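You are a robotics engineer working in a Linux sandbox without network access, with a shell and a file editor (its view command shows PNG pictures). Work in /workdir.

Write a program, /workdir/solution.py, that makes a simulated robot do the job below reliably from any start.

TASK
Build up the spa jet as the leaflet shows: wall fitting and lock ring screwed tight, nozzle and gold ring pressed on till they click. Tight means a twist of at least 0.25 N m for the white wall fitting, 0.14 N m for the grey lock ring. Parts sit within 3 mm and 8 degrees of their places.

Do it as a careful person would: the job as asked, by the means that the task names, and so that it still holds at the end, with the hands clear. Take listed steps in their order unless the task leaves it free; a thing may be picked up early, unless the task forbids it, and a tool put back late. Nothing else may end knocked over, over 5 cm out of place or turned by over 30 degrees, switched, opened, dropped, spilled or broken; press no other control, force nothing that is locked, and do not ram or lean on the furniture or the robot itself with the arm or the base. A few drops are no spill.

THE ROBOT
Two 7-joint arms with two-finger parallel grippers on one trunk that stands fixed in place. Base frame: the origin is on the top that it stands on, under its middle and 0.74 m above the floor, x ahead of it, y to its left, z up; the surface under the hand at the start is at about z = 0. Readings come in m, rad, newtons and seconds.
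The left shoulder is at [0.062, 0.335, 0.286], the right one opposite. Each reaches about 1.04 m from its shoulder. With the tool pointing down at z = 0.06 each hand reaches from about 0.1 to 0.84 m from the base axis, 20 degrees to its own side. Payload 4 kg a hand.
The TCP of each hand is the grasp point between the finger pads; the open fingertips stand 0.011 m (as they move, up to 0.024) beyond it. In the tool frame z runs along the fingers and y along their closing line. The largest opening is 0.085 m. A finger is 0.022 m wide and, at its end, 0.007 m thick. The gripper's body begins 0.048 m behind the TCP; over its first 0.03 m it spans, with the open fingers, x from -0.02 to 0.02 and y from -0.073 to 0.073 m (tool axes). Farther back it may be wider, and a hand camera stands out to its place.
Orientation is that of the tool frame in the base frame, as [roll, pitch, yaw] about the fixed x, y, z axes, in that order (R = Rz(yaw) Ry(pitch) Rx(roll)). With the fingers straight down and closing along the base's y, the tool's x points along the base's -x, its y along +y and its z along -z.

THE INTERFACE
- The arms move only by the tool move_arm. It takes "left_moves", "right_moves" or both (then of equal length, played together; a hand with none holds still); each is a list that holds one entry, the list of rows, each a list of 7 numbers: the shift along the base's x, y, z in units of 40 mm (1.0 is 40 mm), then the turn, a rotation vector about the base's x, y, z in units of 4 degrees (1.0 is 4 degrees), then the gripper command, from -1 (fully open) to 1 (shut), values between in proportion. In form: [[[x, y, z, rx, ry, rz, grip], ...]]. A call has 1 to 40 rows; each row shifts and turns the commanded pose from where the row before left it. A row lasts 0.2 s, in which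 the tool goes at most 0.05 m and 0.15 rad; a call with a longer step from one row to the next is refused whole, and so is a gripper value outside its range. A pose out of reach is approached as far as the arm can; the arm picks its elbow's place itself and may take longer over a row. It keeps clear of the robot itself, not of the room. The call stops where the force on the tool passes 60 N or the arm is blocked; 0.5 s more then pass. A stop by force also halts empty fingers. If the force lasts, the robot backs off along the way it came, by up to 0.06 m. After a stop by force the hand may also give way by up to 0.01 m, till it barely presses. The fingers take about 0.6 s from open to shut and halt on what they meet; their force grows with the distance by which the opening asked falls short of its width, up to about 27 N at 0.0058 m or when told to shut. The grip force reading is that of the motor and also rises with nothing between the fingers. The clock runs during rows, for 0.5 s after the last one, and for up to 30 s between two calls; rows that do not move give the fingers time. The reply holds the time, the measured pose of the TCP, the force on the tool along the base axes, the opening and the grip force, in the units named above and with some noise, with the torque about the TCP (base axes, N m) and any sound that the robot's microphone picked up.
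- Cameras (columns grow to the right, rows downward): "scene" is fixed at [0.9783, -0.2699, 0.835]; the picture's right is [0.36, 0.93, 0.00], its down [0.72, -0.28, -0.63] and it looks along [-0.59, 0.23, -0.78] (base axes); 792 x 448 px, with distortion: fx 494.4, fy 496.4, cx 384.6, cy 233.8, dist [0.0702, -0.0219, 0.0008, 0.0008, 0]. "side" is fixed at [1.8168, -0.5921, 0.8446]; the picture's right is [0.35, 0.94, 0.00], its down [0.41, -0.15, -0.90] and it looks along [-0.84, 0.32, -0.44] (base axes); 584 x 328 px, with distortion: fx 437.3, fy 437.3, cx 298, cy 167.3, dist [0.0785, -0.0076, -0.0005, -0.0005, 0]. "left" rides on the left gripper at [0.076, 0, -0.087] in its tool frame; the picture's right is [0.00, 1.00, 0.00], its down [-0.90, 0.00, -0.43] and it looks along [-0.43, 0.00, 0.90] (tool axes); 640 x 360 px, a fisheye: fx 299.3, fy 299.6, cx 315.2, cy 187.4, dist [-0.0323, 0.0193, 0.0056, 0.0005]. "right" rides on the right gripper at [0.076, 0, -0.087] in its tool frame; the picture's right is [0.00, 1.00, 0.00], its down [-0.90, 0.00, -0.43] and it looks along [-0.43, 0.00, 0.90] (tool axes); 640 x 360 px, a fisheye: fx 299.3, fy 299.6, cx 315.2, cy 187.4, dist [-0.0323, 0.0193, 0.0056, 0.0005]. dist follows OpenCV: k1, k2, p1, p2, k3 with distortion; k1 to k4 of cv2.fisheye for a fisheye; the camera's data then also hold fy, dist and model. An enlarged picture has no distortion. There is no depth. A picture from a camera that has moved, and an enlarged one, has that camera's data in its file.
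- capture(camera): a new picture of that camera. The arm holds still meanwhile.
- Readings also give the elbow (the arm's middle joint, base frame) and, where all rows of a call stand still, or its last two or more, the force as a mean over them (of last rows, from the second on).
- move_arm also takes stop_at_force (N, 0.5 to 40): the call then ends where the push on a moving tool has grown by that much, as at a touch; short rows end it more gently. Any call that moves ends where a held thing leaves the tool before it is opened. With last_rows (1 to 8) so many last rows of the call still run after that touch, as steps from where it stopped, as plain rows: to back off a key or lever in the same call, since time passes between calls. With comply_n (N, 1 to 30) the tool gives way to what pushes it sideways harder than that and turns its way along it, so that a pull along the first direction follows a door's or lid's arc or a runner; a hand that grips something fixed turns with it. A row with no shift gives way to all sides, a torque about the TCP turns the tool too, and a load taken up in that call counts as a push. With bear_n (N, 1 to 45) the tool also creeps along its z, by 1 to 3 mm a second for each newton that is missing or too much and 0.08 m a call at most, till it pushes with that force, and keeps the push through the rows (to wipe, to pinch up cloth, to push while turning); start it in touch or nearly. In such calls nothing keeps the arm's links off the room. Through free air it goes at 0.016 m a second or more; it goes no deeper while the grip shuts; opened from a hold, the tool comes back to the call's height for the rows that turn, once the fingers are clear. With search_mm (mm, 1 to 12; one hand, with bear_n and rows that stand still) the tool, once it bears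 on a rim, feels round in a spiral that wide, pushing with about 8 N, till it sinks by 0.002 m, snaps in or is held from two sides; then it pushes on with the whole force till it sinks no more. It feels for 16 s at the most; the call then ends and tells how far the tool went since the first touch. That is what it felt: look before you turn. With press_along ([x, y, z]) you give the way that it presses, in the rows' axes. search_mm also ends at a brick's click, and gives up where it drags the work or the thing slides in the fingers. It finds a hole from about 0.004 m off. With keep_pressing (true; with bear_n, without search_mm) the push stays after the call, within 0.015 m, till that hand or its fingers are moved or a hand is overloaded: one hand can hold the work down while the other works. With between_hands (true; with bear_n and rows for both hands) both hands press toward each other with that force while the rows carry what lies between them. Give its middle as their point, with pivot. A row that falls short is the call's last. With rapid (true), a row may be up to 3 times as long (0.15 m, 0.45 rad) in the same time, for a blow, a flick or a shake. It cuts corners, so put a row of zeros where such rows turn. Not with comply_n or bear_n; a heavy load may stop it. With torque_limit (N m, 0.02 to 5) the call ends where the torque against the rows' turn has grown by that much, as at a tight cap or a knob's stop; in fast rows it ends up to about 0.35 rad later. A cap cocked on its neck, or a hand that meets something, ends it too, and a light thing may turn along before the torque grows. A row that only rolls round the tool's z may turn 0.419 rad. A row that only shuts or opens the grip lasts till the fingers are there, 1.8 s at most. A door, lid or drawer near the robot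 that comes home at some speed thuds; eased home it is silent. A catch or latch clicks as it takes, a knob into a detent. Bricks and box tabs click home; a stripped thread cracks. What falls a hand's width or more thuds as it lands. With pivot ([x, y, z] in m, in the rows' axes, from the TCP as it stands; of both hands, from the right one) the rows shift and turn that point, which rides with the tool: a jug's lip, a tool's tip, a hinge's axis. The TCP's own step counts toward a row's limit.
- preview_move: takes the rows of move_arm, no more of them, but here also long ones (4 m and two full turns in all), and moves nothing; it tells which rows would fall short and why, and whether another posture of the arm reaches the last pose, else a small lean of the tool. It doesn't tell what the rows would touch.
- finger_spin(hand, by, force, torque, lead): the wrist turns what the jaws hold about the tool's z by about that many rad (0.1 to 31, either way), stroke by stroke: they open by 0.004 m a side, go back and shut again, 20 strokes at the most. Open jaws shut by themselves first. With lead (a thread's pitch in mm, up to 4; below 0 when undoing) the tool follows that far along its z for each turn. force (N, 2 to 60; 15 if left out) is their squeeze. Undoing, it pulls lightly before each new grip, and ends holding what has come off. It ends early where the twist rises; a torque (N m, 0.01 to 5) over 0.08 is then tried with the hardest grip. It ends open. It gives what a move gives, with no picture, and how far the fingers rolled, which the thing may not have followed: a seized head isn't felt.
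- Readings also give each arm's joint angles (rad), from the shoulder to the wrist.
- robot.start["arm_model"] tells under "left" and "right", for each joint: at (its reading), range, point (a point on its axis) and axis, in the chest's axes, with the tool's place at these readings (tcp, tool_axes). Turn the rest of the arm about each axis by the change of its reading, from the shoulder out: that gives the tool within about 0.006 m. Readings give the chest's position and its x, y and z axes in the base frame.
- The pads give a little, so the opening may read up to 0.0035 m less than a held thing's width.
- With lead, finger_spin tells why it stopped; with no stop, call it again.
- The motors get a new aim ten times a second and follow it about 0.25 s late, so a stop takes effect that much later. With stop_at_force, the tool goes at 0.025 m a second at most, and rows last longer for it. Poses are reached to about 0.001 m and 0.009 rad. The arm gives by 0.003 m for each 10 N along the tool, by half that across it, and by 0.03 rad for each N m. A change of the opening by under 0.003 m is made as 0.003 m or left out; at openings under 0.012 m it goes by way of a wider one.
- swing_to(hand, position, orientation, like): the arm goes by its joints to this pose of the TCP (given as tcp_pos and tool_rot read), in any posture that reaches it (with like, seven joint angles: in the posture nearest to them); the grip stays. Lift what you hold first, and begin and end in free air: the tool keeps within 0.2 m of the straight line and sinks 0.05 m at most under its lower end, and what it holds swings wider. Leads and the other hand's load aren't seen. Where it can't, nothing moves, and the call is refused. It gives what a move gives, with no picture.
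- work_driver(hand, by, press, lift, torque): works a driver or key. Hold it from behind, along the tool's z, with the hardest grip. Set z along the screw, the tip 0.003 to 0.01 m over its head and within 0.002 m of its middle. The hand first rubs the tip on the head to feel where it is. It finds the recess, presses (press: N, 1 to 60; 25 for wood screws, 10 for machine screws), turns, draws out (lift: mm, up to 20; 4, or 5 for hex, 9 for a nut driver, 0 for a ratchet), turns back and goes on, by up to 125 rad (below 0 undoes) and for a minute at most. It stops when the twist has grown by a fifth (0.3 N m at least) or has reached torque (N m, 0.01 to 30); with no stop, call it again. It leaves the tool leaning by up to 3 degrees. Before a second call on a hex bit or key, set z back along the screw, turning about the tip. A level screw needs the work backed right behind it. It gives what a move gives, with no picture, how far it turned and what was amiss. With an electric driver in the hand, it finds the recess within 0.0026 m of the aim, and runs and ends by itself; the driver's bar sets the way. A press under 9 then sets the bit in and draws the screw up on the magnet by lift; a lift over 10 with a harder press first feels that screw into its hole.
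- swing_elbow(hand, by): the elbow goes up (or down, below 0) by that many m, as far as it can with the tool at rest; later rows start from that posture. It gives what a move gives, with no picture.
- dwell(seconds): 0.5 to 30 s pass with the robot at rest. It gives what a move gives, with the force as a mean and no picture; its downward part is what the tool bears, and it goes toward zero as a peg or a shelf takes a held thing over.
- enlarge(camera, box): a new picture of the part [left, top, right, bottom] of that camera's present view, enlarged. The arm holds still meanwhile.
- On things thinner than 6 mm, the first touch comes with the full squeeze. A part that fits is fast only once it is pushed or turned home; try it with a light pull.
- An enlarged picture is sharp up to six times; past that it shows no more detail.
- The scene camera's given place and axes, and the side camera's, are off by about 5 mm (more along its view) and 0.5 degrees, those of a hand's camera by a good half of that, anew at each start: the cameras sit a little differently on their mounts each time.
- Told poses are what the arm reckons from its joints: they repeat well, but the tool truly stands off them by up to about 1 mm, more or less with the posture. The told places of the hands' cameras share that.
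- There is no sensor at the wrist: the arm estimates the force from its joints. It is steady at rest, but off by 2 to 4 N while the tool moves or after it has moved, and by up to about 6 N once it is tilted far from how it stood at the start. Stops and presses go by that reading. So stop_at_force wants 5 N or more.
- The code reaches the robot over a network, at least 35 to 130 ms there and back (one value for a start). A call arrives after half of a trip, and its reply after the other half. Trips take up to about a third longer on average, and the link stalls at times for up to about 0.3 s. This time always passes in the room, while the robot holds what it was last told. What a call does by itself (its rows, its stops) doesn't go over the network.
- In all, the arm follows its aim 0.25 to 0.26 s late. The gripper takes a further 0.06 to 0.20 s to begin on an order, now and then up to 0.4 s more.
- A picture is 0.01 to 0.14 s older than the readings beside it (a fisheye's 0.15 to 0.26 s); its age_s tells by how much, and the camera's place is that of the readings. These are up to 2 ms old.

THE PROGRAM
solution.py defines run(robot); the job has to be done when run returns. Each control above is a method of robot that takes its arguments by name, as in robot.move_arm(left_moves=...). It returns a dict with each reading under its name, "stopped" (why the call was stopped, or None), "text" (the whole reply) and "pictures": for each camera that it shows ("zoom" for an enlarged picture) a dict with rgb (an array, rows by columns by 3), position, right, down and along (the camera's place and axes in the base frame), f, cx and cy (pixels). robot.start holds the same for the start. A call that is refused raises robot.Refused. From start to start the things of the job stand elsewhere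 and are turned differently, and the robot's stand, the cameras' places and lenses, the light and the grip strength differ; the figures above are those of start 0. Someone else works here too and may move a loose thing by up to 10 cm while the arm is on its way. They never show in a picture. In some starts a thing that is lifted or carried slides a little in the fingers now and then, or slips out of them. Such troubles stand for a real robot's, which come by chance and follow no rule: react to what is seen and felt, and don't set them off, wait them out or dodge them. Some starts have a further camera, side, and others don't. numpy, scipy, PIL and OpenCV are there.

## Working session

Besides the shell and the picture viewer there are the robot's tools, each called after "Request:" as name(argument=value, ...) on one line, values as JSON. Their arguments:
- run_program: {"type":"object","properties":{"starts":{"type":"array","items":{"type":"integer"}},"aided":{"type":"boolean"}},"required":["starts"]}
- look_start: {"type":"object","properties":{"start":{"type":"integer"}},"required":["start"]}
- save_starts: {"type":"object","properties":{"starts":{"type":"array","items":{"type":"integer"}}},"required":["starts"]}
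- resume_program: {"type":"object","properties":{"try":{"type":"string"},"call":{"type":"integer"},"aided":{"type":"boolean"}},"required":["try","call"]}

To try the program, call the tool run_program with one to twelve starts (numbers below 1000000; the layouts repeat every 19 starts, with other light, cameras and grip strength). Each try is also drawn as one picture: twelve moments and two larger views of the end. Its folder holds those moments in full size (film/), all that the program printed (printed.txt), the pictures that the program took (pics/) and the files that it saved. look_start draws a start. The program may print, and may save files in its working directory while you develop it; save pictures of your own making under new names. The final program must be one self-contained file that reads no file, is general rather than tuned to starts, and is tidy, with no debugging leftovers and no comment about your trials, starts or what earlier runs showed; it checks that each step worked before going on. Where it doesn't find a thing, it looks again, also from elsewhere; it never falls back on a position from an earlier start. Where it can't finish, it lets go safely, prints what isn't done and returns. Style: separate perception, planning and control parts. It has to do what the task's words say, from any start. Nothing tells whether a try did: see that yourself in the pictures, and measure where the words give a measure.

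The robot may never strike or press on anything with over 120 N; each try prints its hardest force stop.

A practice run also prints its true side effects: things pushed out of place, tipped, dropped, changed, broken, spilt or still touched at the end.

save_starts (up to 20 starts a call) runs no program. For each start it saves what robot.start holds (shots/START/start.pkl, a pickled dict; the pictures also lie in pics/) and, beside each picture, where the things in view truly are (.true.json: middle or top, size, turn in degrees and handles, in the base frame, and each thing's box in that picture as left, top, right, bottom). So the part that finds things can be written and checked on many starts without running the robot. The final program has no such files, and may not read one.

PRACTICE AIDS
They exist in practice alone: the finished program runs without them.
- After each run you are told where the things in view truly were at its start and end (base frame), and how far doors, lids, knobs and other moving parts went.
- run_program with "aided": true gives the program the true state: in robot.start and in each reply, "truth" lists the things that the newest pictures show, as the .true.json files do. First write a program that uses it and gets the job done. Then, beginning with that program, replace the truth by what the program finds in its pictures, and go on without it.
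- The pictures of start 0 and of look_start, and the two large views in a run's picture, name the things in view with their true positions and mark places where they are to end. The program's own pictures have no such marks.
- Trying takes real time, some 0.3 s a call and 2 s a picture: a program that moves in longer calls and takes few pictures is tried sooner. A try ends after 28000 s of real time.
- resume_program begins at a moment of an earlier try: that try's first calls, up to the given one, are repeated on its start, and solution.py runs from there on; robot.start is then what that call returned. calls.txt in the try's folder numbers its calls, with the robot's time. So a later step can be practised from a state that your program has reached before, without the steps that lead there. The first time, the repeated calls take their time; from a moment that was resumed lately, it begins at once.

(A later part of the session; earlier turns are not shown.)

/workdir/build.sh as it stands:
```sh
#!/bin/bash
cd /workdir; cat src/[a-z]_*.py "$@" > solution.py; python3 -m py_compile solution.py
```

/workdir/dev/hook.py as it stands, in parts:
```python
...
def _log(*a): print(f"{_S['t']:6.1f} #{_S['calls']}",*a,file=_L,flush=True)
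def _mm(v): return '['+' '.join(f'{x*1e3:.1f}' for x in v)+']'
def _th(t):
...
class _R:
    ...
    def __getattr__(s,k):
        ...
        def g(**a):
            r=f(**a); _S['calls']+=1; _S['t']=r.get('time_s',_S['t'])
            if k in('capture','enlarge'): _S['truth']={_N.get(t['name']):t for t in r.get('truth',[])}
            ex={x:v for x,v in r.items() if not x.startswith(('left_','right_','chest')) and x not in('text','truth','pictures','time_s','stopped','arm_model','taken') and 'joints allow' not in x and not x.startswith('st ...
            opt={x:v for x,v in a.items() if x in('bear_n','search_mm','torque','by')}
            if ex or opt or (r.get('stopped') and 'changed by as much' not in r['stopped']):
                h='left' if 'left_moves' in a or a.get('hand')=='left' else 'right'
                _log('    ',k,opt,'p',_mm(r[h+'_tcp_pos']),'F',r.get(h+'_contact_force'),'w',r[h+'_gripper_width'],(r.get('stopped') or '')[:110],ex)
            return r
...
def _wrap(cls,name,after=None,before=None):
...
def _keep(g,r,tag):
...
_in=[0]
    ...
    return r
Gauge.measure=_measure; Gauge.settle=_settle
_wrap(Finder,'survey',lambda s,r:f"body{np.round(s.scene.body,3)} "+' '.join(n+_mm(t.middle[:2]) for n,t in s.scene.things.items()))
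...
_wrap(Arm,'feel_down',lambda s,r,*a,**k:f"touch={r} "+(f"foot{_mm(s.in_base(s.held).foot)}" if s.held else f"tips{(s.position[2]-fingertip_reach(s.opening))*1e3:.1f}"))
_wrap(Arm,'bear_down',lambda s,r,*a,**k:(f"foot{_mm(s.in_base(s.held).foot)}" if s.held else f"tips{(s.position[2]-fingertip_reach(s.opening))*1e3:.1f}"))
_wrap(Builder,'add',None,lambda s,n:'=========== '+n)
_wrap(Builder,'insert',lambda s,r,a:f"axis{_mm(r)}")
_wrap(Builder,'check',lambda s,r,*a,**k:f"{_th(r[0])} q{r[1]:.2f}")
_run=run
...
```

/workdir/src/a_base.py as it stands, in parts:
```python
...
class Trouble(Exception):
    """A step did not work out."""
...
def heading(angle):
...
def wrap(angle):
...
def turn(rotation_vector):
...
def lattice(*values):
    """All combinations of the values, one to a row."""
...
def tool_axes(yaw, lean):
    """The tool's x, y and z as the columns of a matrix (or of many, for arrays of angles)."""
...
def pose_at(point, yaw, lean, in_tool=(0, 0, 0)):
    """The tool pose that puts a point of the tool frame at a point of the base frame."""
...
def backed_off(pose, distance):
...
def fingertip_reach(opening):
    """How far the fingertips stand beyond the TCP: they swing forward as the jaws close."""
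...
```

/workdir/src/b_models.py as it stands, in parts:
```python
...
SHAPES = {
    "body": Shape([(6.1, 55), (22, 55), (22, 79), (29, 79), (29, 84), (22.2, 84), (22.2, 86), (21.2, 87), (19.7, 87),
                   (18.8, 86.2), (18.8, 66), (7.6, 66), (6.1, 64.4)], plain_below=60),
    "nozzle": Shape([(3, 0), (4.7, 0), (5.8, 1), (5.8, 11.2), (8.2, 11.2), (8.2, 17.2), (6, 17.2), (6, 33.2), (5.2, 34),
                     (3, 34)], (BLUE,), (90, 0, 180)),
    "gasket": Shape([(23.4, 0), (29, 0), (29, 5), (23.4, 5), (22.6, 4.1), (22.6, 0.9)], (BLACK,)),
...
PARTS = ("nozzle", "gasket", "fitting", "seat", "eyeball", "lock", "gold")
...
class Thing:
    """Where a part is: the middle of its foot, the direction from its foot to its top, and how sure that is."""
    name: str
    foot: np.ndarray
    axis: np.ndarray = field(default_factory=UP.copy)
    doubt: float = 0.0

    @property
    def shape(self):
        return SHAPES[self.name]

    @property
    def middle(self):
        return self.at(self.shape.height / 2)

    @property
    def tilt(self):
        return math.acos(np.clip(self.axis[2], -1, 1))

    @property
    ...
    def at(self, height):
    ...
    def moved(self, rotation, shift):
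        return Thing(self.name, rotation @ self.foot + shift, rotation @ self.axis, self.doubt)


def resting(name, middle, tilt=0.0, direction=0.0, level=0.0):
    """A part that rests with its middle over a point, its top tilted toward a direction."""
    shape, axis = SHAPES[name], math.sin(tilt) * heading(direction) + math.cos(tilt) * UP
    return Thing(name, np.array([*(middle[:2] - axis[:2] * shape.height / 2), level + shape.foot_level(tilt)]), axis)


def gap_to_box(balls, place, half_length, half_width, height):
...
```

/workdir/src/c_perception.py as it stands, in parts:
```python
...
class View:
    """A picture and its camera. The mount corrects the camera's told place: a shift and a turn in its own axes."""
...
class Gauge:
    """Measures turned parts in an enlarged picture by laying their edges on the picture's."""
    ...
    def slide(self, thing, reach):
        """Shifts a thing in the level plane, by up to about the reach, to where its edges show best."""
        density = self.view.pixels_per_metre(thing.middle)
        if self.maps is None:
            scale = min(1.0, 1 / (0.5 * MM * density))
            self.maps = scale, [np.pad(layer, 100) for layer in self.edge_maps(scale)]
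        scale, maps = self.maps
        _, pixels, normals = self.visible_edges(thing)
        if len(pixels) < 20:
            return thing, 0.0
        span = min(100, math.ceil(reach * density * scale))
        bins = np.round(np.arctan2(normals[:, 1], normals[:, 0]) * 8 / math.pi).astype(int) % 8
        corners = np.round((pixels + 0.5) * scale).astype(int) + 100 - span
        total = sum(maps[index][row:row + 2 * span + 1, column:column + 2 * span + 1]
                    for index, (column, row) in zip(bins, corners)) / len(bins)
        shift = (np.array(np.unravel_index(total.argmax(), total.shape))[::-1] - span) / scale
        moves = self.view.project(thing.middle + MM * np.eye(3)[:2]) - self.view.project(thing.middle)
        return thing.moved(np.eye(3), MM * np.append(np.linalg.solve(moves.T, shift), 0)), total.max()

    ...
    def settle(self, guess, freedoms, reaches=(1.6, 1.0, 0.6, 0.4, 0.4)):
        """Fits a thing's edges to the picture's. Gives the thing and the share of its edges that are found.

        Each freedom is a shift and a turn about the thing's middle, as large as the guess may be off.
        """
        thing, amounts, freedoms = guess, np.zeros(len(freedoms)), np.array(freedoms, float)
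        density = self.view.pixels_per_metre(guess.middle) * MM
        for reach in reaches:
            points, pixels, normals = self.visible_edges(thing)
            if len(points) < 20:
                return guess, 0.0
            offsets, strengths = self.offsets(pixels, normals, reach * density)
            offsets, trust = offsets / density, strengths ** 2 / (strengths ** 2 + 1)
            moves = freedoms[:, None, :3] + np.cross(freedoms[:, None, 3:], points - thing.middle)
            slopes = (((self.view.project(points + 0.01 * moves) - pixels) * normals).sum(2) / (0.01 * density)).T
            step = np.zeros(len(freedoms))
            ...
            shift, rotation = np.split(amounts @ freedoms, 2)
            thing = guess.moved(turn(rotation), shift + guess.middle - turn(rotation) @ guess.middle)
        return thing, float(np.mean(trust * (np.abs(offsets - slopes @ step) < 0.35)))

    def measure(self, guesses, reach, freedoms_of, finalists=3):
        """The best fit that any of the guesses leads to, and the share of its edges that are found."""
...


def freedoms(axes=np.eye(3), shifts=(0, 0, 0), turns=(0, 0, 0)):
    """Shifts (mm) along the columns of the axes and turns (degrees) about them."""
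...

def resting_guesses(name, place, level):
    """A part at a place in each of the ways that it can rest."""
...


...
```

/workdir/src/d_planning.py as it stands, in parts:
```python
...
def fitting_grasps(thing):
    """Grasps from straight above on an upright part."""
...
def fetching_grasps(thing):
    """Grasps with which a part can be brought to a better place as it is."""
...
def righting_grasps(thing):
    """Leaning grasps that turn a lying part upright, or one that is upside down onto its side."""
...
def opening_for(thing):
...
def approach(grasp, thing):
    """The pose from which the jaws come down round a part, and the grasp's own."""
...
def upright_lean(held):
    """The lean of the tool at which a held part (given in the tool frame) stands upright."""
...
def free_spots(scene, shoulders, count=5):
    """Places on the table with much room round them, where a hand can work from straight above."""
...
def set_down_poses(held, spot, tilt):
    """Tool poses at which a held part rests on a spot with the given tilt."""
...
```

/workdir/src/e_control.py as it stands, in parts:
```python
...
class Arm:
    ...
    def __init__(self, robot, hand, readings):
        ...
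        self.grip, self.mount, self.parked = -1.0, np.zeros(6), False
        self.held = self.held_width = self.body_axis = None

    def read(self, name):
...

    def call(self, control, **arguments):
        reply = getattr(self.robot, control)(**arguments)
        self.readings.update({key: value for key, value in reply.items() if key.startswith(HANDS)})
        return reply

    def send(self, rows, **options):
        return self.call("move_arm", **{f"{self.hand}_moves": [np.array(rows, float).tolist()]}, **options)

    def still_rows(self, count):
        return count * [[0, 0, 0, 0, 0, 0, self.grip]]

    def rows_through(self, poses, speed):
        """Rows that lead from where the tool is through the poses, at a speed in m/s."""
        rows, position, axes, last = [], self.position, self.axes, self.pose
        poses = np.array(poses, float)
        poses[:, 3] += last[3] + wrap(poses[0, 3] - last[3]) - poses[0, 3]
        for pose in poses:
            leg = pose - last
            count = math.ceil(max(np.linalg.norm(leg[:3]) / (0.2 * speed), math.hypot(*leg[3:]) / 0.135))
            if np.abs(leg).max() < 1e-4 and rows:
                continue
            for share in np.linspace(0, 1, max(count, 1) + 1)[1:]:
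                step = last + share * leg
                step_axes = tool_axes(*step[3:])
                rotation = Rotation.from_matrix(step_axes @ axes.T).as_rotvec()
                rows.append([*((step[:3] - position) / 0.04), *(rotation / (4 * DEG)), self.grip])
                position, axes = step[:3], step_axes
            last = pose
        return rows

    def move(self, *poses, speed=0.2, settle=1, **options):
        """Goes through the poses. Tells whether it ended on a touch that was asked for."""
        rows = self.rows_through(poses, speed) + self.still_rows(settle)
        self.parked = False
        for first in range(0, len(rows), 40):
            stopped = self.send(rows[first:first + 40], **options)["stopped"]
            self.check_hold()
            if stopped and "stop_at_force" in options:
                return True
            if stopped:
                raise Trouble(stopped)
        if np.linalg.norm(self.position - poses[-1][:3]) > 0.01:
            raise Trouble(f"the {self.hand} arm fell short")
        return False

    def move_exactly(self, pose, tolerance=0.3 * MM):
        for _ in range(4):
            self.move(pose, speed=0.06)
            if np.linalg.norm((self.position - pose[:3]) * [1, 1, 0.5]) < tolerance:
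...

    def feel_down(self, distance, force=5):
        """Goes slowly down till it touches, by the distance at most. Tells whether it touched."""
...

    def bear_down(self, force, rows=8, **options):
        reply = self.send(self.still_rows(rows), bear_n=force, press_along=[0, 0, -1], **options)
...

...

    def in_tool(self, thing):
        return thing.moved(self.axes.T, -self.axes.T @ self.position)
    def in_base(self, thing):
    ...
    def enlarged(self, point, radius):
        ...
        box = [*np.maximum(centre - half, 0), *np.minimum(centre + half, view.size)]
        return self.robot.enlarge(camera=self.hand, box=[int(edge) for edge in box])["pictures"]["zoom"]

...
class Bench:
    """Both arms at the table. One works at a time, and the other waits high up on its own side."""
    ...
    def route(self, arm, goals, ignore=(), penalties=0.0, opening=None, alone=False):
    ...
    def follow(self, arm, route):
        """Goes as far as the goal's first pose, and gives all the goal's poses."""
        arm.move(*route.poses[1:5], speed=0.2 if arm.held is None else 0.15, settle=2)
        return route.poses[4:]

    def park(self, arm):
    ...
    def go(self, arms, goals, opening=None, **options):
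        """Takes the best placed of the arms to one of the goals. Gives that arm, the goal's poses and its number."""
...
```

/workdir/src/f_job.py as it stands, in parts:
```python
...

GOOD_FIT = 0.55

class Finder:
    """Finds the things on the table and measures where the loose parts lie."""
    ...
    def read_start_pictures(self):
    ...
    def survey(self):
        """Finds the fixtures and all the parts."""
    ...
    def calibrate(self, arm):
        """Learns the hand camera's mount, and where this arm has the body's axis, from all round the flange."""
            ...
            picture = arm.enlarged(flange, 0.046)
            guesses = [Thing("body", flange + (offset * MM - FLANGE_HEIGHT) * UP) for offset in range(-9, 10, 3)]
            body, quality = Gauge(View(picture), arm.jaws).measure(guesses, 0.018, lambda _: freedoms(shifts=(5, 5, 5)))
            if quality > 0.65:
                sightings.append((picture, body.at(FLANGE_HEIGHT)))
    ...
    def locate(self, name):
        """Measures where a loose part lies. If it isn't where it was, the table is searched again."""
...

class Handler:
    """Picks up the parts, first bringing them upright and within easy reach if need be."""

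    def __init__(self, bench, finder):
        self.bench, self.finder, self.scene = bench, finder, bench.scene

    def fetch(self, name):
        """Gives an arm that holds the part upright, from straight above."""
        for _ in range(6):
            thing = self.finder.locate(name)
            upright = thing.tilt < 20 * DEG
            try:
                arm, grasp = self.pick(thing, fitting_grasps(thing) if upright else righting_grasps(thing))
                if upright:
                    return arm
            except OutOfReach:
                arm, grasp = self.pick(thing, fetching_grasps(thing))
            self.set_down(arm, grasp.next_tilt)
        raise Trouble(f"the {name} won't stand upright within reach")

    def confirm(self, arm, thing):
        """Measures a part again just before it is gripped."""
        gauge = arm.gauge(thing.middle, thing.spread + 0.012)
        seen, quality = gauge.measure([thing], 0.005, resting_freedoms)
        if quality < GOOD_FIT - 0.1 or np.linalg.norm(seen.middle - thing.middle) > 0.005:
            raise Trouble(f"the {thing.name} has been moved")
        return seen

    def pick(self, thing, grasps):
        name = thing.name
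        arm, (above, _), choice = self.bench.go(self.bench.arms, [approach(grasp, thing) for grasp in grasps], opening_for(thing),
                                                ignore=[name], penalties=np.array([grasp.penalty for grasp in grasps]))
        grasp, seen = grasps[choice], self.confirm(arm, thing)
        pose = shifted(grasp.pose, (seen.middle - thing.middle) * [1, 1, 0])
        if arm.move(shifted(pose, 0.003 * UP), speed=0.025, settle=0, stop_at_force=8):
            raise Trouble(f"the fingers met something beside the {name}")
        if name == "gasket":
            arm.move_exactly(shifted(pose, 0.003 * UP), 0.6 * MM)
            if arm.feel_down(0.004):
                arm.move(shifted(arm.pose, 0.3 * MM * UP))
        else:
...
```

View /workdir/v/a.png

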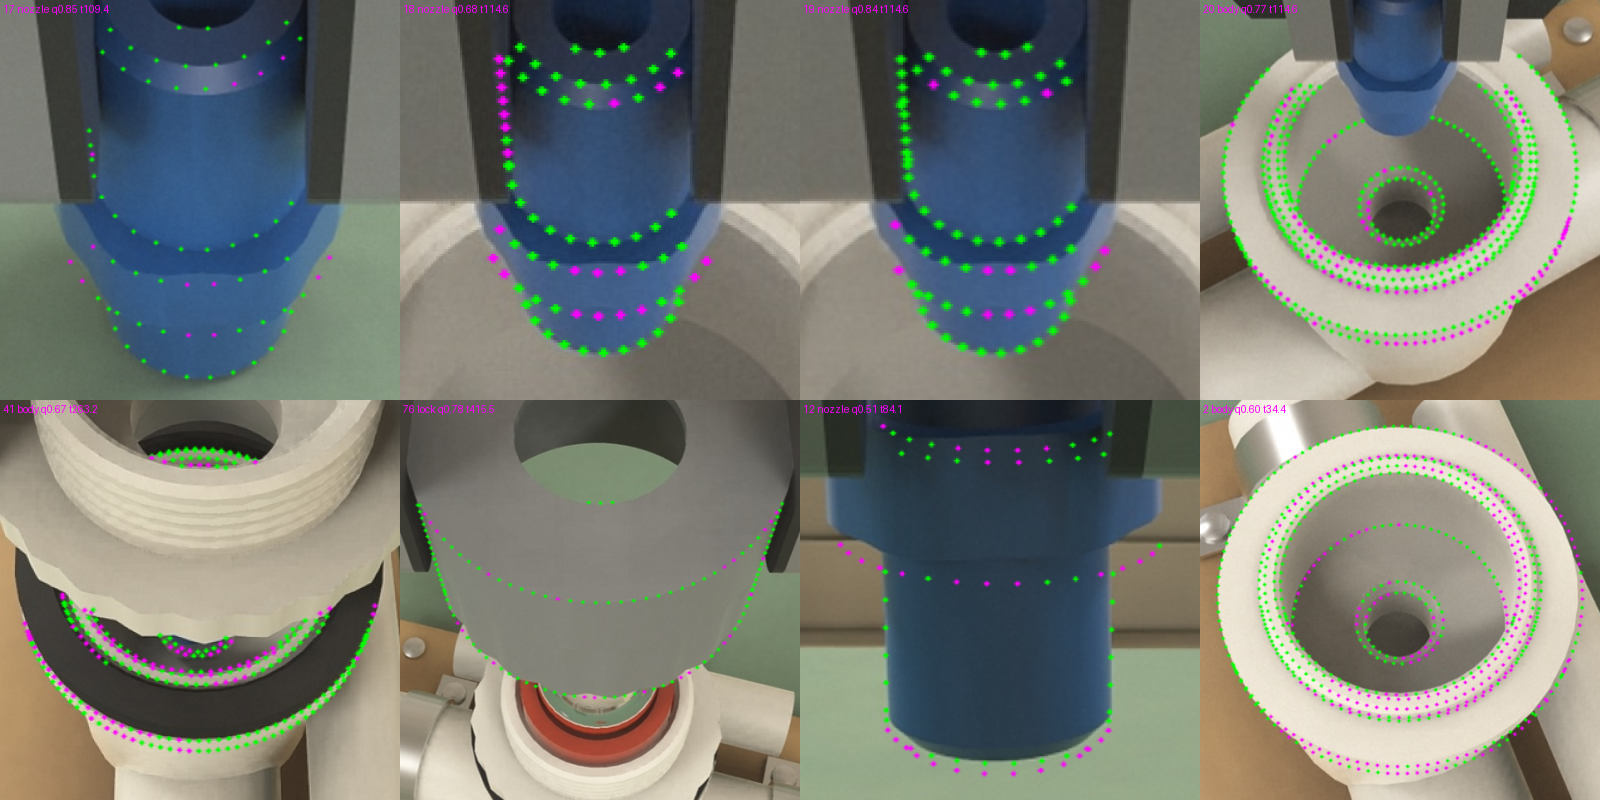

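```bash
cd /workdir && cp -r src /tmp/src_017 && python3 - <<'EOF'
import re
p='src/e_control.py'; s=open(p).read()
s=s.replace('''        self.held = self.held_width = self.body_axis = None
''','''        self.held = self.held_quality = self.body_axis = None
        self.sounds = ""
''')
s=s.replace('''        reply = getattr(self.robot, control)(**arguments)
        self.readings.update({key: value for key, value in reply.items() if key.startswith(HANDS)})
        return reply
''','''        try:
            reply = getattr(self.robot, control)(**arguments)
        except self.robot.Refused as refusal:
            raise Trouble(f"{control} was refused: {refusal}") from None
        self.readings.update({key: value for key, value in reply.items() if key.startswith(HANDS)})
        self.sounds += f" {reply.get('heard', '')}"
        return reply
''')
a=s.index('    def rows_through'); b=s.index('    def move_exactly')
s=s[:a]+'''    def rows_through(self, poses, speed):
        """Rows that lead from where the tool is through the poses, turning the short way, at a speed in m/s."""
        rows, position, axes, last = [], self.position, self.axes, self.pose
        for pose in poses:
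            leg = np.append(pose[:3] - last[:3], wrap(pose[3:] - last[3:]))
            count = math.ceil(max(np.linalg.norm(leg[:3]) / (0.2 * speed), math.hypot(*leg[3:]) / 0.135))
            if np.abs(leg).max() < 1e-4 and rows:
                continue
            for share in np.linspace(0, 1, max(count, 1) + 1)[1:]:
                step = last + share * leg
                step_axes = tool_axes(*step[3:])
                rotation = Rotation.from_matrix(step_axes @ axes.T).as_rotvec()
                rows.append([*((step[:3] - position) / 0.04), *(rotation / (4 * DEG)), self.grip])
                position, axes = step[:3], step_axes
            last = pose
        return rows

    def move(self, *poses, speed=0.2, settle=1, **options):
        """Goes through the poses. Tells whether it ended on a touch that was asked for."""
        self.parked = False
        for _ in range(3):
            rows = self.rows_through(poses, speed) + self.still_rows(settle)
            for first in range(0, len(rows), 40):
                stopped = self.send(rows[first:first + 40], **options)["stopped"]
                self.check_hold()
                if stopped and "stop_at_force" in options:
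                    return True
                if stopped:
                    raise Trouble(stopped)
            poses, miss = poses[-1:], np.linalg.norm(self.position - poses[-1][:3])
            if miss < 0.004 or "stop_at_force" in options:
                return False
            if miss > 0.03:
                break
        raise Trouble(f"the {self.hand} arm fell short")

'''+s[b:]
a=s.index('    def bear_down'); b=s.index('    def in_tool')
s=s[:a]+'''    def rise_to(self, height, speed=0.08):
        """Goes straight up till the fingertips are at a height."""
        if height > self.tip_height:
            self.move(shifted(self.pose, (height - self.tip_height) * UP), speed=speed, settle=2)

    def set_opening(self, opening):
        self.grip = float(np.clip(1 - 2 * opening / FULL_OPENING, -1, 1))
        self.held = None
        self.send(self.still_rows(1))

    def check_hold(self):
        if self.held is not None and self.opening < 0.003:
            name, self.held = self.held.name, None
            raise Trouble(f"the {name} slipped out of the fingers")

'''+s[b:]
s=s.replace('''    def call(self, control''','''    @property
    def tip_height(self):
        return self.position[2] + fingertip_reach(self.opening) * self.axes[2, 2]

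    def call(self, control''')
s=s.replace('''return self.robot.enlarge(camera=self.hand, box=[int(edge) for edge in box])["pictures"]["zoom"]''','''return self.call("enlarge", camera=self.hand, box=[int(edge) for edge in box])["pictures"]["zoom"]''')
s=s.replace('''        arm.move(*route.poses[1:5], speed=0.2 if arm.held is None else 0.15, settle=2)
''','''        legs = [(start, end) for start, end in zip(route.poses[:4], route.poses[1:5])]
        poses = [pose for start, end in legs for pose in ([(start + end) / 2, end] if abs(end[3] - start[3]) > 3 else [end])]
        arm.move(*poses, speed=0.2 if arm.held is None else 0.15, settle=2)
''').replace("legs = [(start, end) for start, end in zip(route.poses[:4], route.poses[1:5])]","legs = zip(route.poses[:4], route.poses[1:5])")
open(p,'w').write(s)

p='src/c_perception.py'; s=open(p).read()
s=s.replace('''    def measure(self, guesses''','''    def choose(self, guesses, freedoms, handicaps=0.0):
        """The best fit that any of the guesses leads to without sliding, and the share of its edges that are found."""
        fits = [self.settle(guess, freedoms, (1.0, 0.6, 0.4, 0.4)) for guess in guesses]
        return fits[np.argmax(np.array([quality for _, quality in fits]) - handicaps)]

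    def measure(self, guesses''')
open(p,'w').write(s)

p='src/b_models.py'; s=open(p).read()
s=s.replace('''        return Thing(self.name, rotation @ self.foot + shift, rotation @ self.axis, self.doubt)
''','''        return Thing(self.name, rotation @ self.foot + shift, rotation @ self.axis, self.doubt)

    def shifted(self, shift):
        return self.moved(np.eye(3), shift)

    def turned(self, rotation_vector, pivot):
        rotation = turn(rotation_vector)
        return self.moved(rotation, pivot - rotation @ pivot)
''')
open(p,'w').write(s)
p='src/c_perception.py'; s=open(p).read()
s=s.replace("thing.moved(np.eye(3), MM * np.append(np.linalg.solve(moves.T, shift), 0))","thing.shifted(MM * np.append(np.linalg.solve(moves.T, shift), 0))")
s=s.replace("guess.moved(turn(rotation), shift + guess.middle - turn(rotation) @ guess.middle)","guess.turned(rotation, guess.middle).shifted(shift)")
open(p,'w').write(s)

p='src/f_job.py'; s=open(p).read()
s=s.replace("GOOD_FIT = 0.55","GOOD_FIT, FAIR_FIT = 0.7, 0.5")
s=s.replace('''for offset in range(-9, 10, 3)]
            body, quality = Gauge(View(picture), arm.jaws).measure(guesses, 0.018, lambda _: freedoms(shifts=(5, 5, 5)))
            if quality > 0.65:''','''for offset in range(-12, 13, 2)]
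            body, quality = Gauge(View(picture), arm.jaws).measure(guesses, 0.018, lambda _: freedoms(shifts=(5, 5, 5)), 8)
            if quality > 0.65:''')
a=s.index('class Handler')
s=s[:a]+'''class Handler:
    """Picks up the parts, first bringing them upright and within easy reach if need be."""

    def __init__(self, bench, finder):
        self.bench, self.finder, self.scene = bench, finder, bench.scene

    def fetch(self, name):
        """Gives an arm that holds the part upright, from straight above."""
        for _ in range(6):
            thing = self.finder.locate(name)
            upright = thing.tilt < 20 * DEG
            try:
                arm, grasp = self.pick(thing, fitting_grasps(thing) if upright else righting_grasps(thing))
                if upright:
                    return arm
            except OutOfReach:
                arm, grasp = self.pick(thing, fetching_grasps(thing))
            self.set_down(arm, grasp.next_tilt)
        raise Trouble(f"the {name} won't stand upright within reach")

    def confirm(self, arm, thing):
        """Measures a part again just before it is gripped."""
        gauge = arm.gauge(thing.middle, thing.spread + 0.012)
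        seen, quality = gauge.measure([thing], 0.005, resting_freedoms)
        if quality < FAIR_FIT or np.linalg.norm(seen.middle - thing.middle) > 0.005:
            raise Trouble(f"the {thing.name} has been moved")
        return seen

    def pick(self, thing, grasps):
        """Lifts a part with the best of the grasps. Gives the arm and that grasp."""
        goals, penalties = [approach(grasp, thing) for grasp in grasps], np.array([grasp.penalty for grasp in grasps])
        arm, (above, _), choice = self.bench.go(self.bench.arms, goals, opening_for(thing), ignore=[thing.name],
                                                penalties=penalties)
        seen = self.confirm(arm, thing)
        pose = shifted(grasps[choice].pose, (seen.middle - thing.middle) * [1, 1, 0])
        try:
            self.grip(arm, seen, pose, grasps[choice].width)
        except Trouble:
            arm.set_opening(opening_for(thing))
            arm.move(above, speed=0.06)
            raise
        del self.scene.things[thing.name]
        arm.move(shifted(arm.pose, 0.012 * UP), shifted(above, 0.004 * UP), speed=0.06)
        return arm, grasps[choice]

    def grip(self, arm, thing, pose, width):
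        """Comes down round a part, closes the jaws and measures how it sits in them."""
        name = thing.name
        if arm.move(shifted(pose, 0.003 * UP), speed=0.025, settle=0, stop_at_force=8):
            raise Trouble(f"the fingers met something beside the {name}")
        if name == "gasket":
            arm.move_exactly(shifted(pose, 0.003 * UP), 0.6 * MM)
            if arm.feel_down(0.004):
                arm.move(shifted(arm.pose, 0.3 * MM * UP))
        else:
            arm.move_exactly(pose, 0.5 * MM)
        thing = self.confirm(arm, thing)
        arm.set_opening(0.0)
        arm.send(arm.still_rows(1))
        if abs(arm.opening - width) > (0.006 if name == "nozzle" else 0.003):
            raise Trouble(f"the jaws did not close on the {name} as expected")
        if name != "gasket":
            thing = thing.shifted(-arm.in_tool(thing).at(HOLDS[name][1])[1] * arm.axes[:, 1])
        gauge = arm.gauge(thing.middle, thing.spread + 0.012)
        seen, quality = gauge.measure([thing], 0.002, lambda _: held_freedoms(name, arm.axes, 1.5, 0.3, 2))
        if quality < FAIR_FIT:
            raise Trouble(f"the {name} does not sit well in the fingers")
        arm.held, arm.held_quality = arm.in_tool(seen), quality

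    def measure_held(self, arm, gauge):
        """Measures again how a part sits in the fingers, as it may have slid or tipped in them."""
        thing, axes = arm.in_base(arm.held), arm.axes
        seen, quality = gauge.choose([thing], held_freedoms(thing.name, axes, 0.7, 0.3, 2))
        pads = arm.position + 0.8 * fingertip_reach(arm.opening) * axes[:, 2]
        changes = lattice([0, -6, 6, -14, 14, -24, 24], [0, 2, 4, 6, 9, 12])
        guesses = [thing.turned(tip * DEG * axes[:, 1], pads).shifted(-drop * MM * UP) for tip, drop in changes]
        if quality < 0.9 * arm.held_quality:
            seen, quality = gauge.choose(guesses, held_freedoms(thing.name, axes, 0.7, 1.2, 4), np.abs(changes) @ [0.002, 0.01])
        if quality < 0.75 * arm.held_quality:
            other = gauge.measure(guesses, 0.006, lambda _: held_freedoms(thing.name, axes, 3, 2, 5), finalists=6)
            seen, quality = other if other[1] > quality + 0.05 else (seen, quality)
        if quality < FAIR_FIT:
            return None
        arm.held, arm.held_quality = arm.in_tool(seen), quality
        return seen

    def set_down(self, arm, tilt=0.0):
        """Sets the held part down on a free spot, with the given tilt."""
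        shoulders = [chain.points[1] for chain in self.bench.planner.chains.values()]
        spots = free_spots(self.scene, shoulders)
        poses = [pose for spot in spots for pose in set_down_poses(arm.held, spot, tilt)]
        goals = [[shifted(pose, 0.03 * UP), shifted(pose, 0.003 * UP)] for pose in poses]
        spot, yaw = divmod(self.bench.go([arm], goals, penalties=0.15 * (np.arange(len(poses)) // len(YAWS)))[2], len(YAWS))
        thing = arm.in_base(arm.held)
        if self.measure_held(arm, arm.gauge(thing.middle, thing.spread + 0.015)):
            arm.move(shifted(set_down_poses(arm.held, spots[spot], tilt)[yaw], 0.008 * UP), speed=0.06)
        self.let_go_below(arm)

    def let_go_below(self, arm):
        """Lowers the held part till it touches, opens the jaws and draws back."""
        arm.feel_down(arm.in_base(arm.held).bottom + 0.006)
        thing = self.scene.things[arm.held.name] = arm.in_base(arm.held)
        arm.set_opening(opening_for(thing))
        clear = backed_off(arm.pose, 0.012)
        arm.move(clear, shifted(clear, (thing.top - thing.bottom + 0.005) * UP), speed=0.08)


# For each part: the height of its foot when it is home, the height below which it has gone in,
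# and the part on the body that shows best past it while it is held over the body.
SEATS = {"nozzle": (0.0548, 0.063, "body"), "gasket": (0.084, 0.0895, "body"), "fitting": (0.0746, 0.0853, "body"),
         "seat": (0.0956, 0.104, "fitting"), "eyeball": (0.102, 0.1055, "seat"), "lock": (0.0994, 0.1085, "seat"),
         "gold": (0.1176, 0.127, "lock")}
TWISTS = {"fitting": 0.34, "lock": 0.2}
THREAD_PITCH = 3.0
PRESSING_OPENINGS = {"nozzle": 0.0, "gold": 0.034}


class Builder:
    """Puts the parts on the body one after the other, and checks each."""

    def __init__(self, robot):
        self.bench = Bench(robot)
        self.scene, self.finder = self.bench.scene, Finder(self.bench)
        self.handler = Handler(self.bench, self.finder)

    def stack_at(self, axis):
        return [thing.shifted(axis) for thing in self.scene.stack]

    def align(self, arm):
        """Measures the held part and the body in one picture. Gives the body's axis."""
        thing, stack = arm.in_base(arm.held), self.stack_at(arm.body_axis)
        gauge = arm.gauge((thing.middle + arm.body_axis + 0.09 * UP) / 2, 0.05)
        thing = self.handler.measure_held(arm, gauge)
        if thing is None or abs(upright_lean(arm.held)) > 15 * DEG:
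            raise Trouble(f"the {arm.held.name} has slid too far in the fingers")
        mark = stack.pop([part.name for part in stack].index(SEATS[thing.name][2]))
        gauge.others = stack + [thing]
        seen, quality = gauge.choose([mark], freedoms(shifts=(0.7, 0.7, 0.2)))
        return seen.foot * [1, 1, 0] if quality > FAIR_FIT + 0.1 else arm.body_axis

    def insert(self, arm):
        """Brings the held part onto the body till it has gone in and touches. Gives the body's axis."""
        name, top = arm.held.name, self.scene.stack_top
        home, entered, _ = SEATS[name]
        self.bench.go([arm], [[pose_at(arm.body_axis + (top + gap) * UP, yaw, 0, arm.held.foot) for gap in (0.016, 0.008)]
                              for yaw in YAWS])
        for _ in range(3):
            axis = self.align(arm)
            pose = pose_at(axis, arm.pose[3], upright_lean(arm.held), arm.held.foot)
            arm.move_exactly(shifted(pose, (top + 0.004) * UP), 0.5 * MM)
            if top > entered + 0.01:
                if not arm.move(shifted(pose, (entered + 0.006) * UP), speed=0.025, settle=0, stop_at_force=6):
                    arm.move_exactly(shifted(pose, (entered + 0.005) * UP))
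            arm.feel_down(arm.in_base(arm.held).foot[2] - home + 0.001)
            if arm.in_base(arm.held).foot[2] < entered:
                return axis
            arm.move(shifted(pose, (top + 0.016) * UP), speed=0.06, settle=2)
        raise Trouble(f"the {name} won't go in")

    def put_on(self, name):
        """Fetches a part and lets go of it on the body. Gives the arm, the body's axis and the part's place."""
        arm = self.handler.fetch(name)
        axis = self.insert(arm)
        thing = Thing(name, axis + arm.in_base(arm.held).foot[2] * UP)
        arm.set_opening(arm.opening + (0.005 if name == "nozzle" else 0.012))
        return arm, thing

    def centre(self, arm, thing):
        """Closes the jaws on a part that lies askew on the body, from two sides in turn."""
        name, axis = thing.name, arm.body_axis
        width, _, tip_height = HOLDS[name]
        width, tip_height = (2 * thing.shape.radius, -0.003) if name == "gasket" else (width, tip_height)
        opening = min(FULL_OPENING, width + (0.008 if name == "nozzle" else 0.024))
        yaws, clear = YAWS, max(self.scene.stack_top, thing.top) + 0.01
        for _ in range(2):
            goals = [[pose_at(axis + clear * UP, yaw, 0, [0, 0, fingertip_reach(0)])] for yaw in yaws]
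            arm.rise_to(clear)
            self.bench.go([arm], goals, opening)
            pose = pose_at(axis + (thing.foot[2] + tip_height) * UP, arm.pose[3], 0, [0, 0, fingertip_reach(width)])
            if not arm.move(pose, speed=0.025, stop_at_force=6):
                arm.move_exactly(pose)
                arm.set_opening(width if name == "gasket" else width - 0.003)
                arm.set_opening(opening)
            yaws = arm.pose[3] + np.array([-90, 90]) * DEG
        return Thing(name, axis + thing.foot[2] * UP)

    def press(self, arm, thing):
        """Presses a part home with the fingertips, harder each time till it clicks."""
        opening, top = PRESSING_OPENINGS[thing.name], thing.top
        arm.rise_to(top + 0.008)
        arm.set_opening(opening)
        over = pose_at(thing.at(thing.shape.height + 0.003), arm.pose[3], 0, [0, 0, fingertip_reach(opening)])
        for force in (22, 30, 38):
            arm.move_exactly(over, 0.5 * MM)
            arm.feel_down(0.034, force)
            if "snap" in arm.sounds or "click" in arm.sounds:
                return
        raise Trouble(f"the {thing.name} has not clicked")

    def screw(self, arm, thing):
        """Turns a part on its thread till it is tight. If it binds early, it is undone again."""
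        name, (width, _, tip_height) = thing.name, HOLDS[thing.name]
        arm.move_exactly(pose_at(thing.at(tip_height), arm.pose[3], 0, [0, 0, fingertip_reach(width)]))
        start = arm.position[2]
        reply = arm.call("finger_spin", hand=arm.hand, by=28, force=15, torque=TWISTS[name], lead=THREAD_PITCH)
        print(reply["text"])
        if "rose to the torque" not in reply["text"]:
            raise Trouble(f"the {name} has not come tight")
        if thing.foot[2] + arm.position[2] - start > SEATS[name][0] + 0.003:
            arm.call("finger_spin", hand=arm.hand, by=-reply["fingers rolled"] - 2, force=25, lead=-THREAD_PITCH)
            raise Trouble(f"the {name} has bound on its thread")

    def look_on_body(self, name, arms):
        """Measures a part that is on the body. Gives the arm that looked, and the part or None."""
        home, top = SEATS[name][0], self.scene.stack_top
        crown = np.array([*self.scene.body[:2], max(top, home + SHAPES[name].height)])
        arm = self.bench.go(arms, [[pose_at(crown, yaw, 0, [0, 0, 0.055])] for yaw in YAWS], FULL_OPENING)[0]
        thing = Thing(name, arm.body_axis + home * UP)
        gauge = arm.gauge(thing.middle, 0.045, self.stack_at(arm.body_axis))
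        rises = np.arange(0, 13, 2)
        guesses = [thing.shifted(rise * MM * UP) for rise in rises]
        seen, quality = gauge.choose(guesses, freedoms(shifts=(0.4, 0.4, 1.5), turns=(2, 2, 0)), 0.005 * rises)
        if quality < 0.8:
            tips = [angle * DEG * heading(direction) for angle in (8, 18) for direction in YAWS[::3]]
            guesses += [guess.turned(tip, guess.middle) for guess in guesses[::2] for tip in tips]
            other = gauge.measure(guesses, 0.008, lambda _: freedoms(shifts=(2, 2, 2), turns=(5, 5, 0)), finalists=8)
            seen, quality = other if other[1] > quality + 0.1 else (seen, quality)
        return arm, seen if quality > GOOD_FIT - 0.05 else None

    def is_home(self, arm, thing):
        miss = thing.middle - Thing(thing.name, arm.body_axis + SEATS[thing.name][0] * UP).middle
        return np.linalg.norm(miss) < 0.0025 and thing.tilt < 5 * DEG

    def add(self, name):
        """One try at a part. It goes on from the body if an earlier try has left the part there."""
        arm, thing = (None, None) if name in self.scene.things else self.look_on_body(name, self.bench.arms)
        arm, thing = self.put_on(name) if thing is None else (arm, self.centre(arm, thing))
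        try:
            if name in TWISTS:
                self.screw(arm, thing)
            if name in PRESSING_OPENINGS:
                self.press(arm, thing)
        finally:
            if name in TWISTS:
                arm.set_opening(0.08)
            arm.rise_to(max(self.scene.stack_top, thing.top) + 0.012)
        arm, thing = self.look_on_body(name, [arm])
        if thing is None or not self.is_home(arm, thing):
            raise Trouble(f"the {name} does not sit in its place")
        self.scene.stack.append(Thing(name, SEATS[name][0] * UP))

    def free_hands(self):
        """Sets down what a hand still holds after a failed try."""
        for arm in self.bench.arms:
            if arm.held is not None:
                name = arm.held.name
                try:
                    arm.send(arm.still_rows(3))
                    arm.check_hold()
                    self.handler.set_down(arm)
                except Trouble as trouble:
                    print(f"{name}: {trouble}")

    def build(self):
        self.finder.read_start_pictures()
        self.finder.survey()
        for arm in sorted(self.bench.arms, key=lambda arm: arm.parked):
            self.finder.calibrate(arm)
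        for name in PARTS:
            for arm in self.bench.arms:
                arm.sounds = ""
            for _ in range(8):
                try:
                    self.add(name)
                    break
                except Lost:
                    raise
                except Trouble as trouble:
                    print(f"{name}: {trouble}")
                    self.free_hands()
            else:
                raise Trouble(f"the {name} could not be fitted")

    def finish(self):
        """Takes the hands clear and tells how far the job is done."""
        for arm in self.bench.arms:
            try:
                if arm.held is not None:
                    self.handler.let_go_below(arm)
                self.bench.park(arm)
            except Trouble as trouble:
                print(trouble)
        missing = PARTS[len(self.scene.stack) - 1:]
        print("Not done: " + ", ".join(missing) if missing else "The spa jet is built up.")


def run(robot):
    builder = Builder(robot)
    try:
        builder.build()
    except Trouble as trouble:
        print(f"Giving up: {trouble}")
    builder.finish()
'''
open(p,'w').write(s)
p='src/c_perception.py'; s=open(p).read()
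s=s.replace('''def resting_guesses(''','''def held_freedoms(name, tool, across, along, tip):
    """How a part may move in the jaws: in the plane of the pads, and the gasket, held by its wall, also out of it."""
    by_wall = name == "gasket"
    return freedoms(tool, (across, across if by_wall else 0.2, along), (tip if by_wall else 0.5, tip, 0))


def resting_guesses(''')
open(p,'w').write(s)

p='dev/hook.py'; s=open(p).read()
s=s.replace('''_wrap(Arm,'bear_down',lambda s,r,*a,**k:(f"foot{_mm(s.in_base(s.held).foot)}" if s.held else f"tips{(s.position[2]-fingertip_reach(s.opening))*1e3:.1f}"))
''','')
s=s.replace('''_wrap(Builder,'check',lambda s,r,*a,**k:f"{_th(r[0])} q{r[1]:.2f}")''','''_wrap(Builder,'look_on_body',lambda s,r,*a,**k:f"{r[0].hand} {_th(r[1])}")
for _n in('centre','press','screw','align'): _wrap(Builder,_n)
_wrap(Handler,'grip'); _wrap(Arm,'check_hold')''')
s=s.replace('''Gauge.measure=_measure; Gauge.settle=_settle''','''_c0=Gauge.choose
def _choose(self,*a,**k):
    _in[0]+=1; r=_c0(self,*a,**k); _in[0]-=1; tag=_keep(self,r,'c')
    _log(f'   choose{len(a[0])}',tag,_th(r[0]),f'q{r[1]:.2f}','moved',_mm(r[0].foot-a[0][0].foot))
    return r
Gauge.measure=_measure; Gauge.choose=_choose''')
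s=s.replace("opt={x:v for x,v in a.items() if x in('bear_n','search_mm','torque','by')}","opt={x:v for x,v in a.items() if x in('bear_n','search_mm','torque','by') or x=='stop_at_force' and v>10}")
open(p,'w').write(s)
EOF
./build.sh dev/hook.py
```

```text
(no output)
```

Request:
run_program(starts=[38,21], aided=true)

```text
start 38: the program ran to its end; ended at 177 s after 101 calls; force stops 0; side effects: none; picture: runs/019_start38/film.png
truly, at the start (base frame, m): black gasket middle [0.157, -0.121, 0.011], turned 10.0 degrees; red ball seat middle [0.501, -0.16, 0.009], turned -139.0 degrees; silver eyeball middle [0.382, -0.119, 0.021], turned 43.0 degrees; blue nozzle middle [0.396, 0.126, 0.009], turned -115.0 degrees; white wall fitting middle [0.156, 0.074, 0.018], turned -98.0 degrees; grey lock ring middle [0.631, 0.025, 0.015], turned 102.0 degrees; gold face ring middle [0.726, -0.006, 0.009], turned 83.0 degrees; spa jet leaflet middle [0.498, 0.283, 0.133], turned 6.0 degrees; jet parts block middle [0.26, -0.016, 0.008], turned 0.0 degrees
truly, at the end (base frame, m): black gasket middle [0.455, -0.3, 0.003], turned 102.0 degrees; red ball seat middle [0.501, -0.16, 0.009], turned -139.0 degrees; silver eyeball middle [0.382, -0.119, 0.021], turned 43.0 degrees; blue nozzle middle [0.45, -0.016, 0.072], turned 105.0 degrees; white wall fitting middle [0.156, 0.074, 0.018], turned -98.0 degrees; grey lock ring middle [0.631, 0.025, 0.015], turned 102.0 degrees; gold face ring middle [0.726, -0.006, 0.009], turned 83.0 degrees; jet parts block middle [0.26, -0.016, 0.008], turned 0.0 degrees; gasket rest middle [0.158, -0.119, 0.004], turned 10.0 degrees
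gasket: there is no safe route

start 21: the program ran to its end; ended at 286 s after 133 calls; force stops 0; side effects: none; picture: runs/019_start21/film.png
truly, at the start (base frame, m): black gasket middle [0.174, 0.272, 0.011], turned -71.0 degrees; red ball seat middle [0.155, -0.025, 0.009], turned -178.0 degrees; silver eyeball middle [0.417, -0.054, 0.021], turned -28.0 degrees; blue nozzle middle [0.457, 0.334, 0.009], turned -151.0 degrees; white wall fitting middle [0.422, 0.098, 0.018], turned 12.0 degrees; grey lock ring middle [0.209, 0.038, 0.015], turned 86.0 degrees; gold face ring middle [0.362, -0.357, 0.009], turned 27.0 degrees; spa jet leaflet middle [0.607, 0.121, 0.133], turned -88.0 degrees; jet parts block middle [0.334, 0.24, 0.008], turned -90.0 degrees; gasket rest middle [0.174, 0.272, 0.004], turned -71.0 degrees
truly, at the end (base frame, m): black gasket middle [0.334, 0.05, 0.087], turned -74.0 degrees; red ball seat middle [0.155, -0.025, 0.009], turned -178.0 degrees; silver eyeball middle [0.417, -0.054, 0.021], turned -28.0 degrees; blue nozzle middle [0.334, 0.05, 0.072], turned 17.0 degrees; white wall fitting middle [0.334, 0.05, 0.093], turned -160.0 degrees; grey lock ring middle [0.209, 0.038, 0.015], turned 86.0 degrees; gold face ring middle [0.362, -0.357, 0.009], turned 27.0 degrees; jet parts block middle [0.334, 0.24, 0.008], turned -90.0 degrees; spa jet leaflet middle [0.607, 0.121, 0.133], turned -88.0 degrees; gasket rest middle [0.175, 0.269, 0.004], turned -71.0 degrees
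time_s: 283.4
left_tcp_pos: [0.4204, 0.361, 0.6995]
left_tool_rot: [-3.14, -0.873, 0.0]
left_contact_force: [1.6, 1.6, -3.1]
left_mean force: [1.61, 1.57, -3.06]
left_torque: [-0.1, -0.39, -0.34]
left_gripper_width: 0.0852
left_gripper_force: 0.1
left_joint angles: [0.536, -0.312, 0.321, 1.129, 0.243, 1.438, -0.106]
left_elbow: [-0.0461, 0.4, 0.6871]
right_tcp_pos: [0.334, 0.0499, 0.1105]
right_tool_rot: [-3.136, -0.009, -2.716]
right_contact_force: [-0.5, 0.3, -0.6]
right_mean force: [-0.47, 0.05, -0.53]
right_torque: [0.19, 0.04, -0.03]
right_gripper_width: 0.0708
right_gripper_force: 0.2
right_joint angles: [1.494, 0.745, 0.894, 1.728, -0.668, 1.014, -3.067]
right_elbow: [0.0899, -0.0421, 0.5921]
chest position: [-0.0, -0.0001, 0.2855]
chest axes: [[1.0, 0.0, 0.0], [0.0, 1.0, 0.0], [0.0, 0.0, 1.0]]
fingers rolled: 15.533
strokes: 6
fitting: the fitting has not come tight
fitting: the right arm can't get out of the way
fitting: the right arm can't get out of the way
fitting: the right arm can't get out of the way
fitting: the right arm can't get out of the way
fitting: the right arm can't get out of the way
fitting: the right arm can't get out of the way
fitting: the right arm can't get out of the way
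Giving up: the fitting could not be fitted
the right arm can't get out of the way
Not done: fitting, seat, eyeball, lock, gold
```

```bash
cd /workdir; cut -c1-200 runs/019_start38/log.txt | sed -n '24,80p'; echo; grep -n -A12 "fitting foot" runs/019_start21/log.txt | cut -c1-200 | tail -24 | head -14; grep -rn "rose to the torque" runs/*/printed.txt runs/*/log.txt | head -3 | cut -c1-400
```

```text
 118.8 #67   feel_down touch=True foot[450.5 -17.0 61.0]
 118.8 #67   insert axis[450.6 -16.8 0.0]
 129.2 #74      move_arm {'stop_at_force': 22} p [451.6 -15.2 114.7] F [0.2, 0.2, 0.2] w 0.0 stopped in row 15 (right hand): the force on the tool changed by as much as was asked; the commanded pose n
 129.2 #74   feel_down touch=True tips90.5
 133.7 #78    choose7 g19/20 nozzle foot[450.5 -16.6 55.9] tilt1.1 err[0.8 -0.5 0.9] ttilt2 q0.88 moved [0.0 -0.0 1.1]
 133.7 #78   look_on_body right nozzle foot[450.5 -16.6 55.9] tilt1.1 err[0.8 -0.5 0.9] ttilt2
 133.7 #78 add =========== gasket
 140.2 #79   hover right [153.0 -120.5] 0.075 yaw-150 lean15
 140.2 #81    measure g20/21 gasket foot[157.2 -121.4 8.0] tilt0.0 err[0.2 -0.4 -0.5] ttilt0 q0.96
 158.1 #86    measure g21/22 gasket foot[156.8 -121.3 7.9] tilt0.0 err[-0.2 -0.3 -0.6] ttilt0 q0.96
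 162.0 #89   feel_down touch=False tips7.5
 162.0 #90    measure g22/23 gasket foot[156.5 -121.5 8.0] tilt0.0 err[-0.5 -0.5 0.5] ttilt0 q0.97
 164.1 #93    measure g23/24 gasket foot[157.5 -121.7 8.8] tilt5.0 err[-0.6 -0.5 -0.8] ttilt4 q0.97
 165.6 #94   pick left yaw150 lean0 w8.5 held[0.8 24.8 23.3] lean_up3.2
 165.6 #94   !! insert OutOfReach there is no safe route
 170.8 #97    choose1 g24/25 gasket foot[455.0 -300.5 32.8] tilt3.2 err[-0.1 -0.4 -0.7] ttilt3 q0.91 moved [0.0 -0.8 0.3]
 174.3 #99   feel_down touch=True foot[454.9 -300.5 1.1]
 176.7 #101 Traceback (most recent call last):
  File "solution.py", line 1713, in build
    self.add(name)
    ~~~~~~~~^^^^^^
  File "solution.py", line 1774, in g
    try: r=f(self,*a,**k)
           ~^^^^^^^^^^^^^
  File "solution.py", line 1676, in add
    arm, thing = self.put_on(name) if thing is None else (arm, self.centre(arm, thing))
                 ~~~~~~~~~~~^^^^^^
  File "solution.py", line 1602, in put_on
    axis = self.insert(arm)
  File "solution.py", line 1774, in g
    try: r=f(self,*a,**k)
           ~^^^^^^^^^^^^^
  File "solution.py", line 1584, in insert
    self.bench.go([arm], [[pose_at(arm.body_axis + (top + gap) * UP, yaw, 0, arm.held.foot) for gap in (0.016, 0.008)]
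    ~~~~~~~~~~~~~^^^^^^^^^^^^^^^^^^^^^^^^^^^^^^^^^^^^^^^^^^^^^^^^^^^^^^^^^^^^^^^^^^^^^^^^^^^^^^^^^^^^^^^^^^^^^^^^^^^^^
                          for yaw in YAWS])
                          ^^^^^^^^^^^^^^^^^
  File "solution.py", line 1303, in go
    raise OutOfReach("there is no safe route")
<run_path>.OutOfReach: there is no safe route

During handling of the above exception, another exception occurred:

Traceback (most recent call last):
  File "solution.py", line 1820, in run
    try: _run(_R(robot))
         ~~~~^^^^^^^^^^^
  File "solution.py", line 1739, in run
    builder.build()
    ~~~~~~~~~~~~~^^
  File "solution.py", line 1719, in build
    self.free_hands()
    ~~~~~~~~~~~~~~~^^
  File "solution.py", line 1699, in free_hands
    self.handler.set_down(arm)
    ~~~~~~~~~~~~~~~~~~~~~^^^^^
  File "solution.py", line 1778, in g

45: 193.3 #108    measure g26/27 fitting foot[422.2 97.6 -0.0] tilt0.0 err[0.2 -0.4 -0.5] ttilt0 q0.85
46: 197.3 #111    measure g27/28 fitting foot[422.2 97.7 -0.1] tilt0.0 err[0.2 -0.3 -0.6] ttilt0 q0.85
47: 203.8 #117    measure g28/29 fitting foot[422.2 97.4 -0.4] tilt0.0 err[0.2 -0.6 -0.9] ttilt0 q0.76
48: 206.3 #120    measure g29/30 fitting foot[421.4 97.7 -0.1] tilt0.8 err[-0.4 -0.3 -0.6] ttilt1 q0.87
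49- 208.3 #121   pick right yaw195 lean0 w56.9 held[-1.1 0.4 33.7] lean_up-0.6
50: 210.9 #123    choose1 g30/31 fitting foot[334.2 49.8 105.3] tilt0.6 err[0.4 -0.3 -0.2] ttilt1 q0.79 moved [0.1 0.3 0.2]
51- 210.9 #123    choose1 g30/32 body foot[334.6 49.7 0.0] tilt0.0 q0.76 moved [0.3 -0.0 0.0]
52- 214.7 #125   feel_down touch=True foot[334.2 49.8 83.1]
53- 214.7 #125   insert axis[334.6 49.7 0.0]
54- 283.4 #131      finger_spin {'by': 28, 'torque': 0.34} p [334.0 49.9 110.5] F [-0.5, 0.3, -0.6] w 0.0708  {'fingers rolled': 15.533, 'strokes': 6}
55- 283.4 #131   !! screw Trouble the fitting has not come tight
56- 286.1 #133 add =========== fitting
57- 286.1 #133   !! park OutOfReach the right arm can't get out of the way
58- 286.1 #133 add =========== fitting
runs/012_start0/log.txt:92:stopped: the twist at the wrist rose to the torque asked for
runs/012_start0/log.txt:93:spin t 153.8 p [450.0, -16.2, 110.9] tip 95.0 F [0.8, -1.0, 1.5] Tz 0.16 w 0.0703 g 0.0 the twist at the wrist rose to the torque asked for {'fingers rolled': 5.812, 'strokes': 5} 
```

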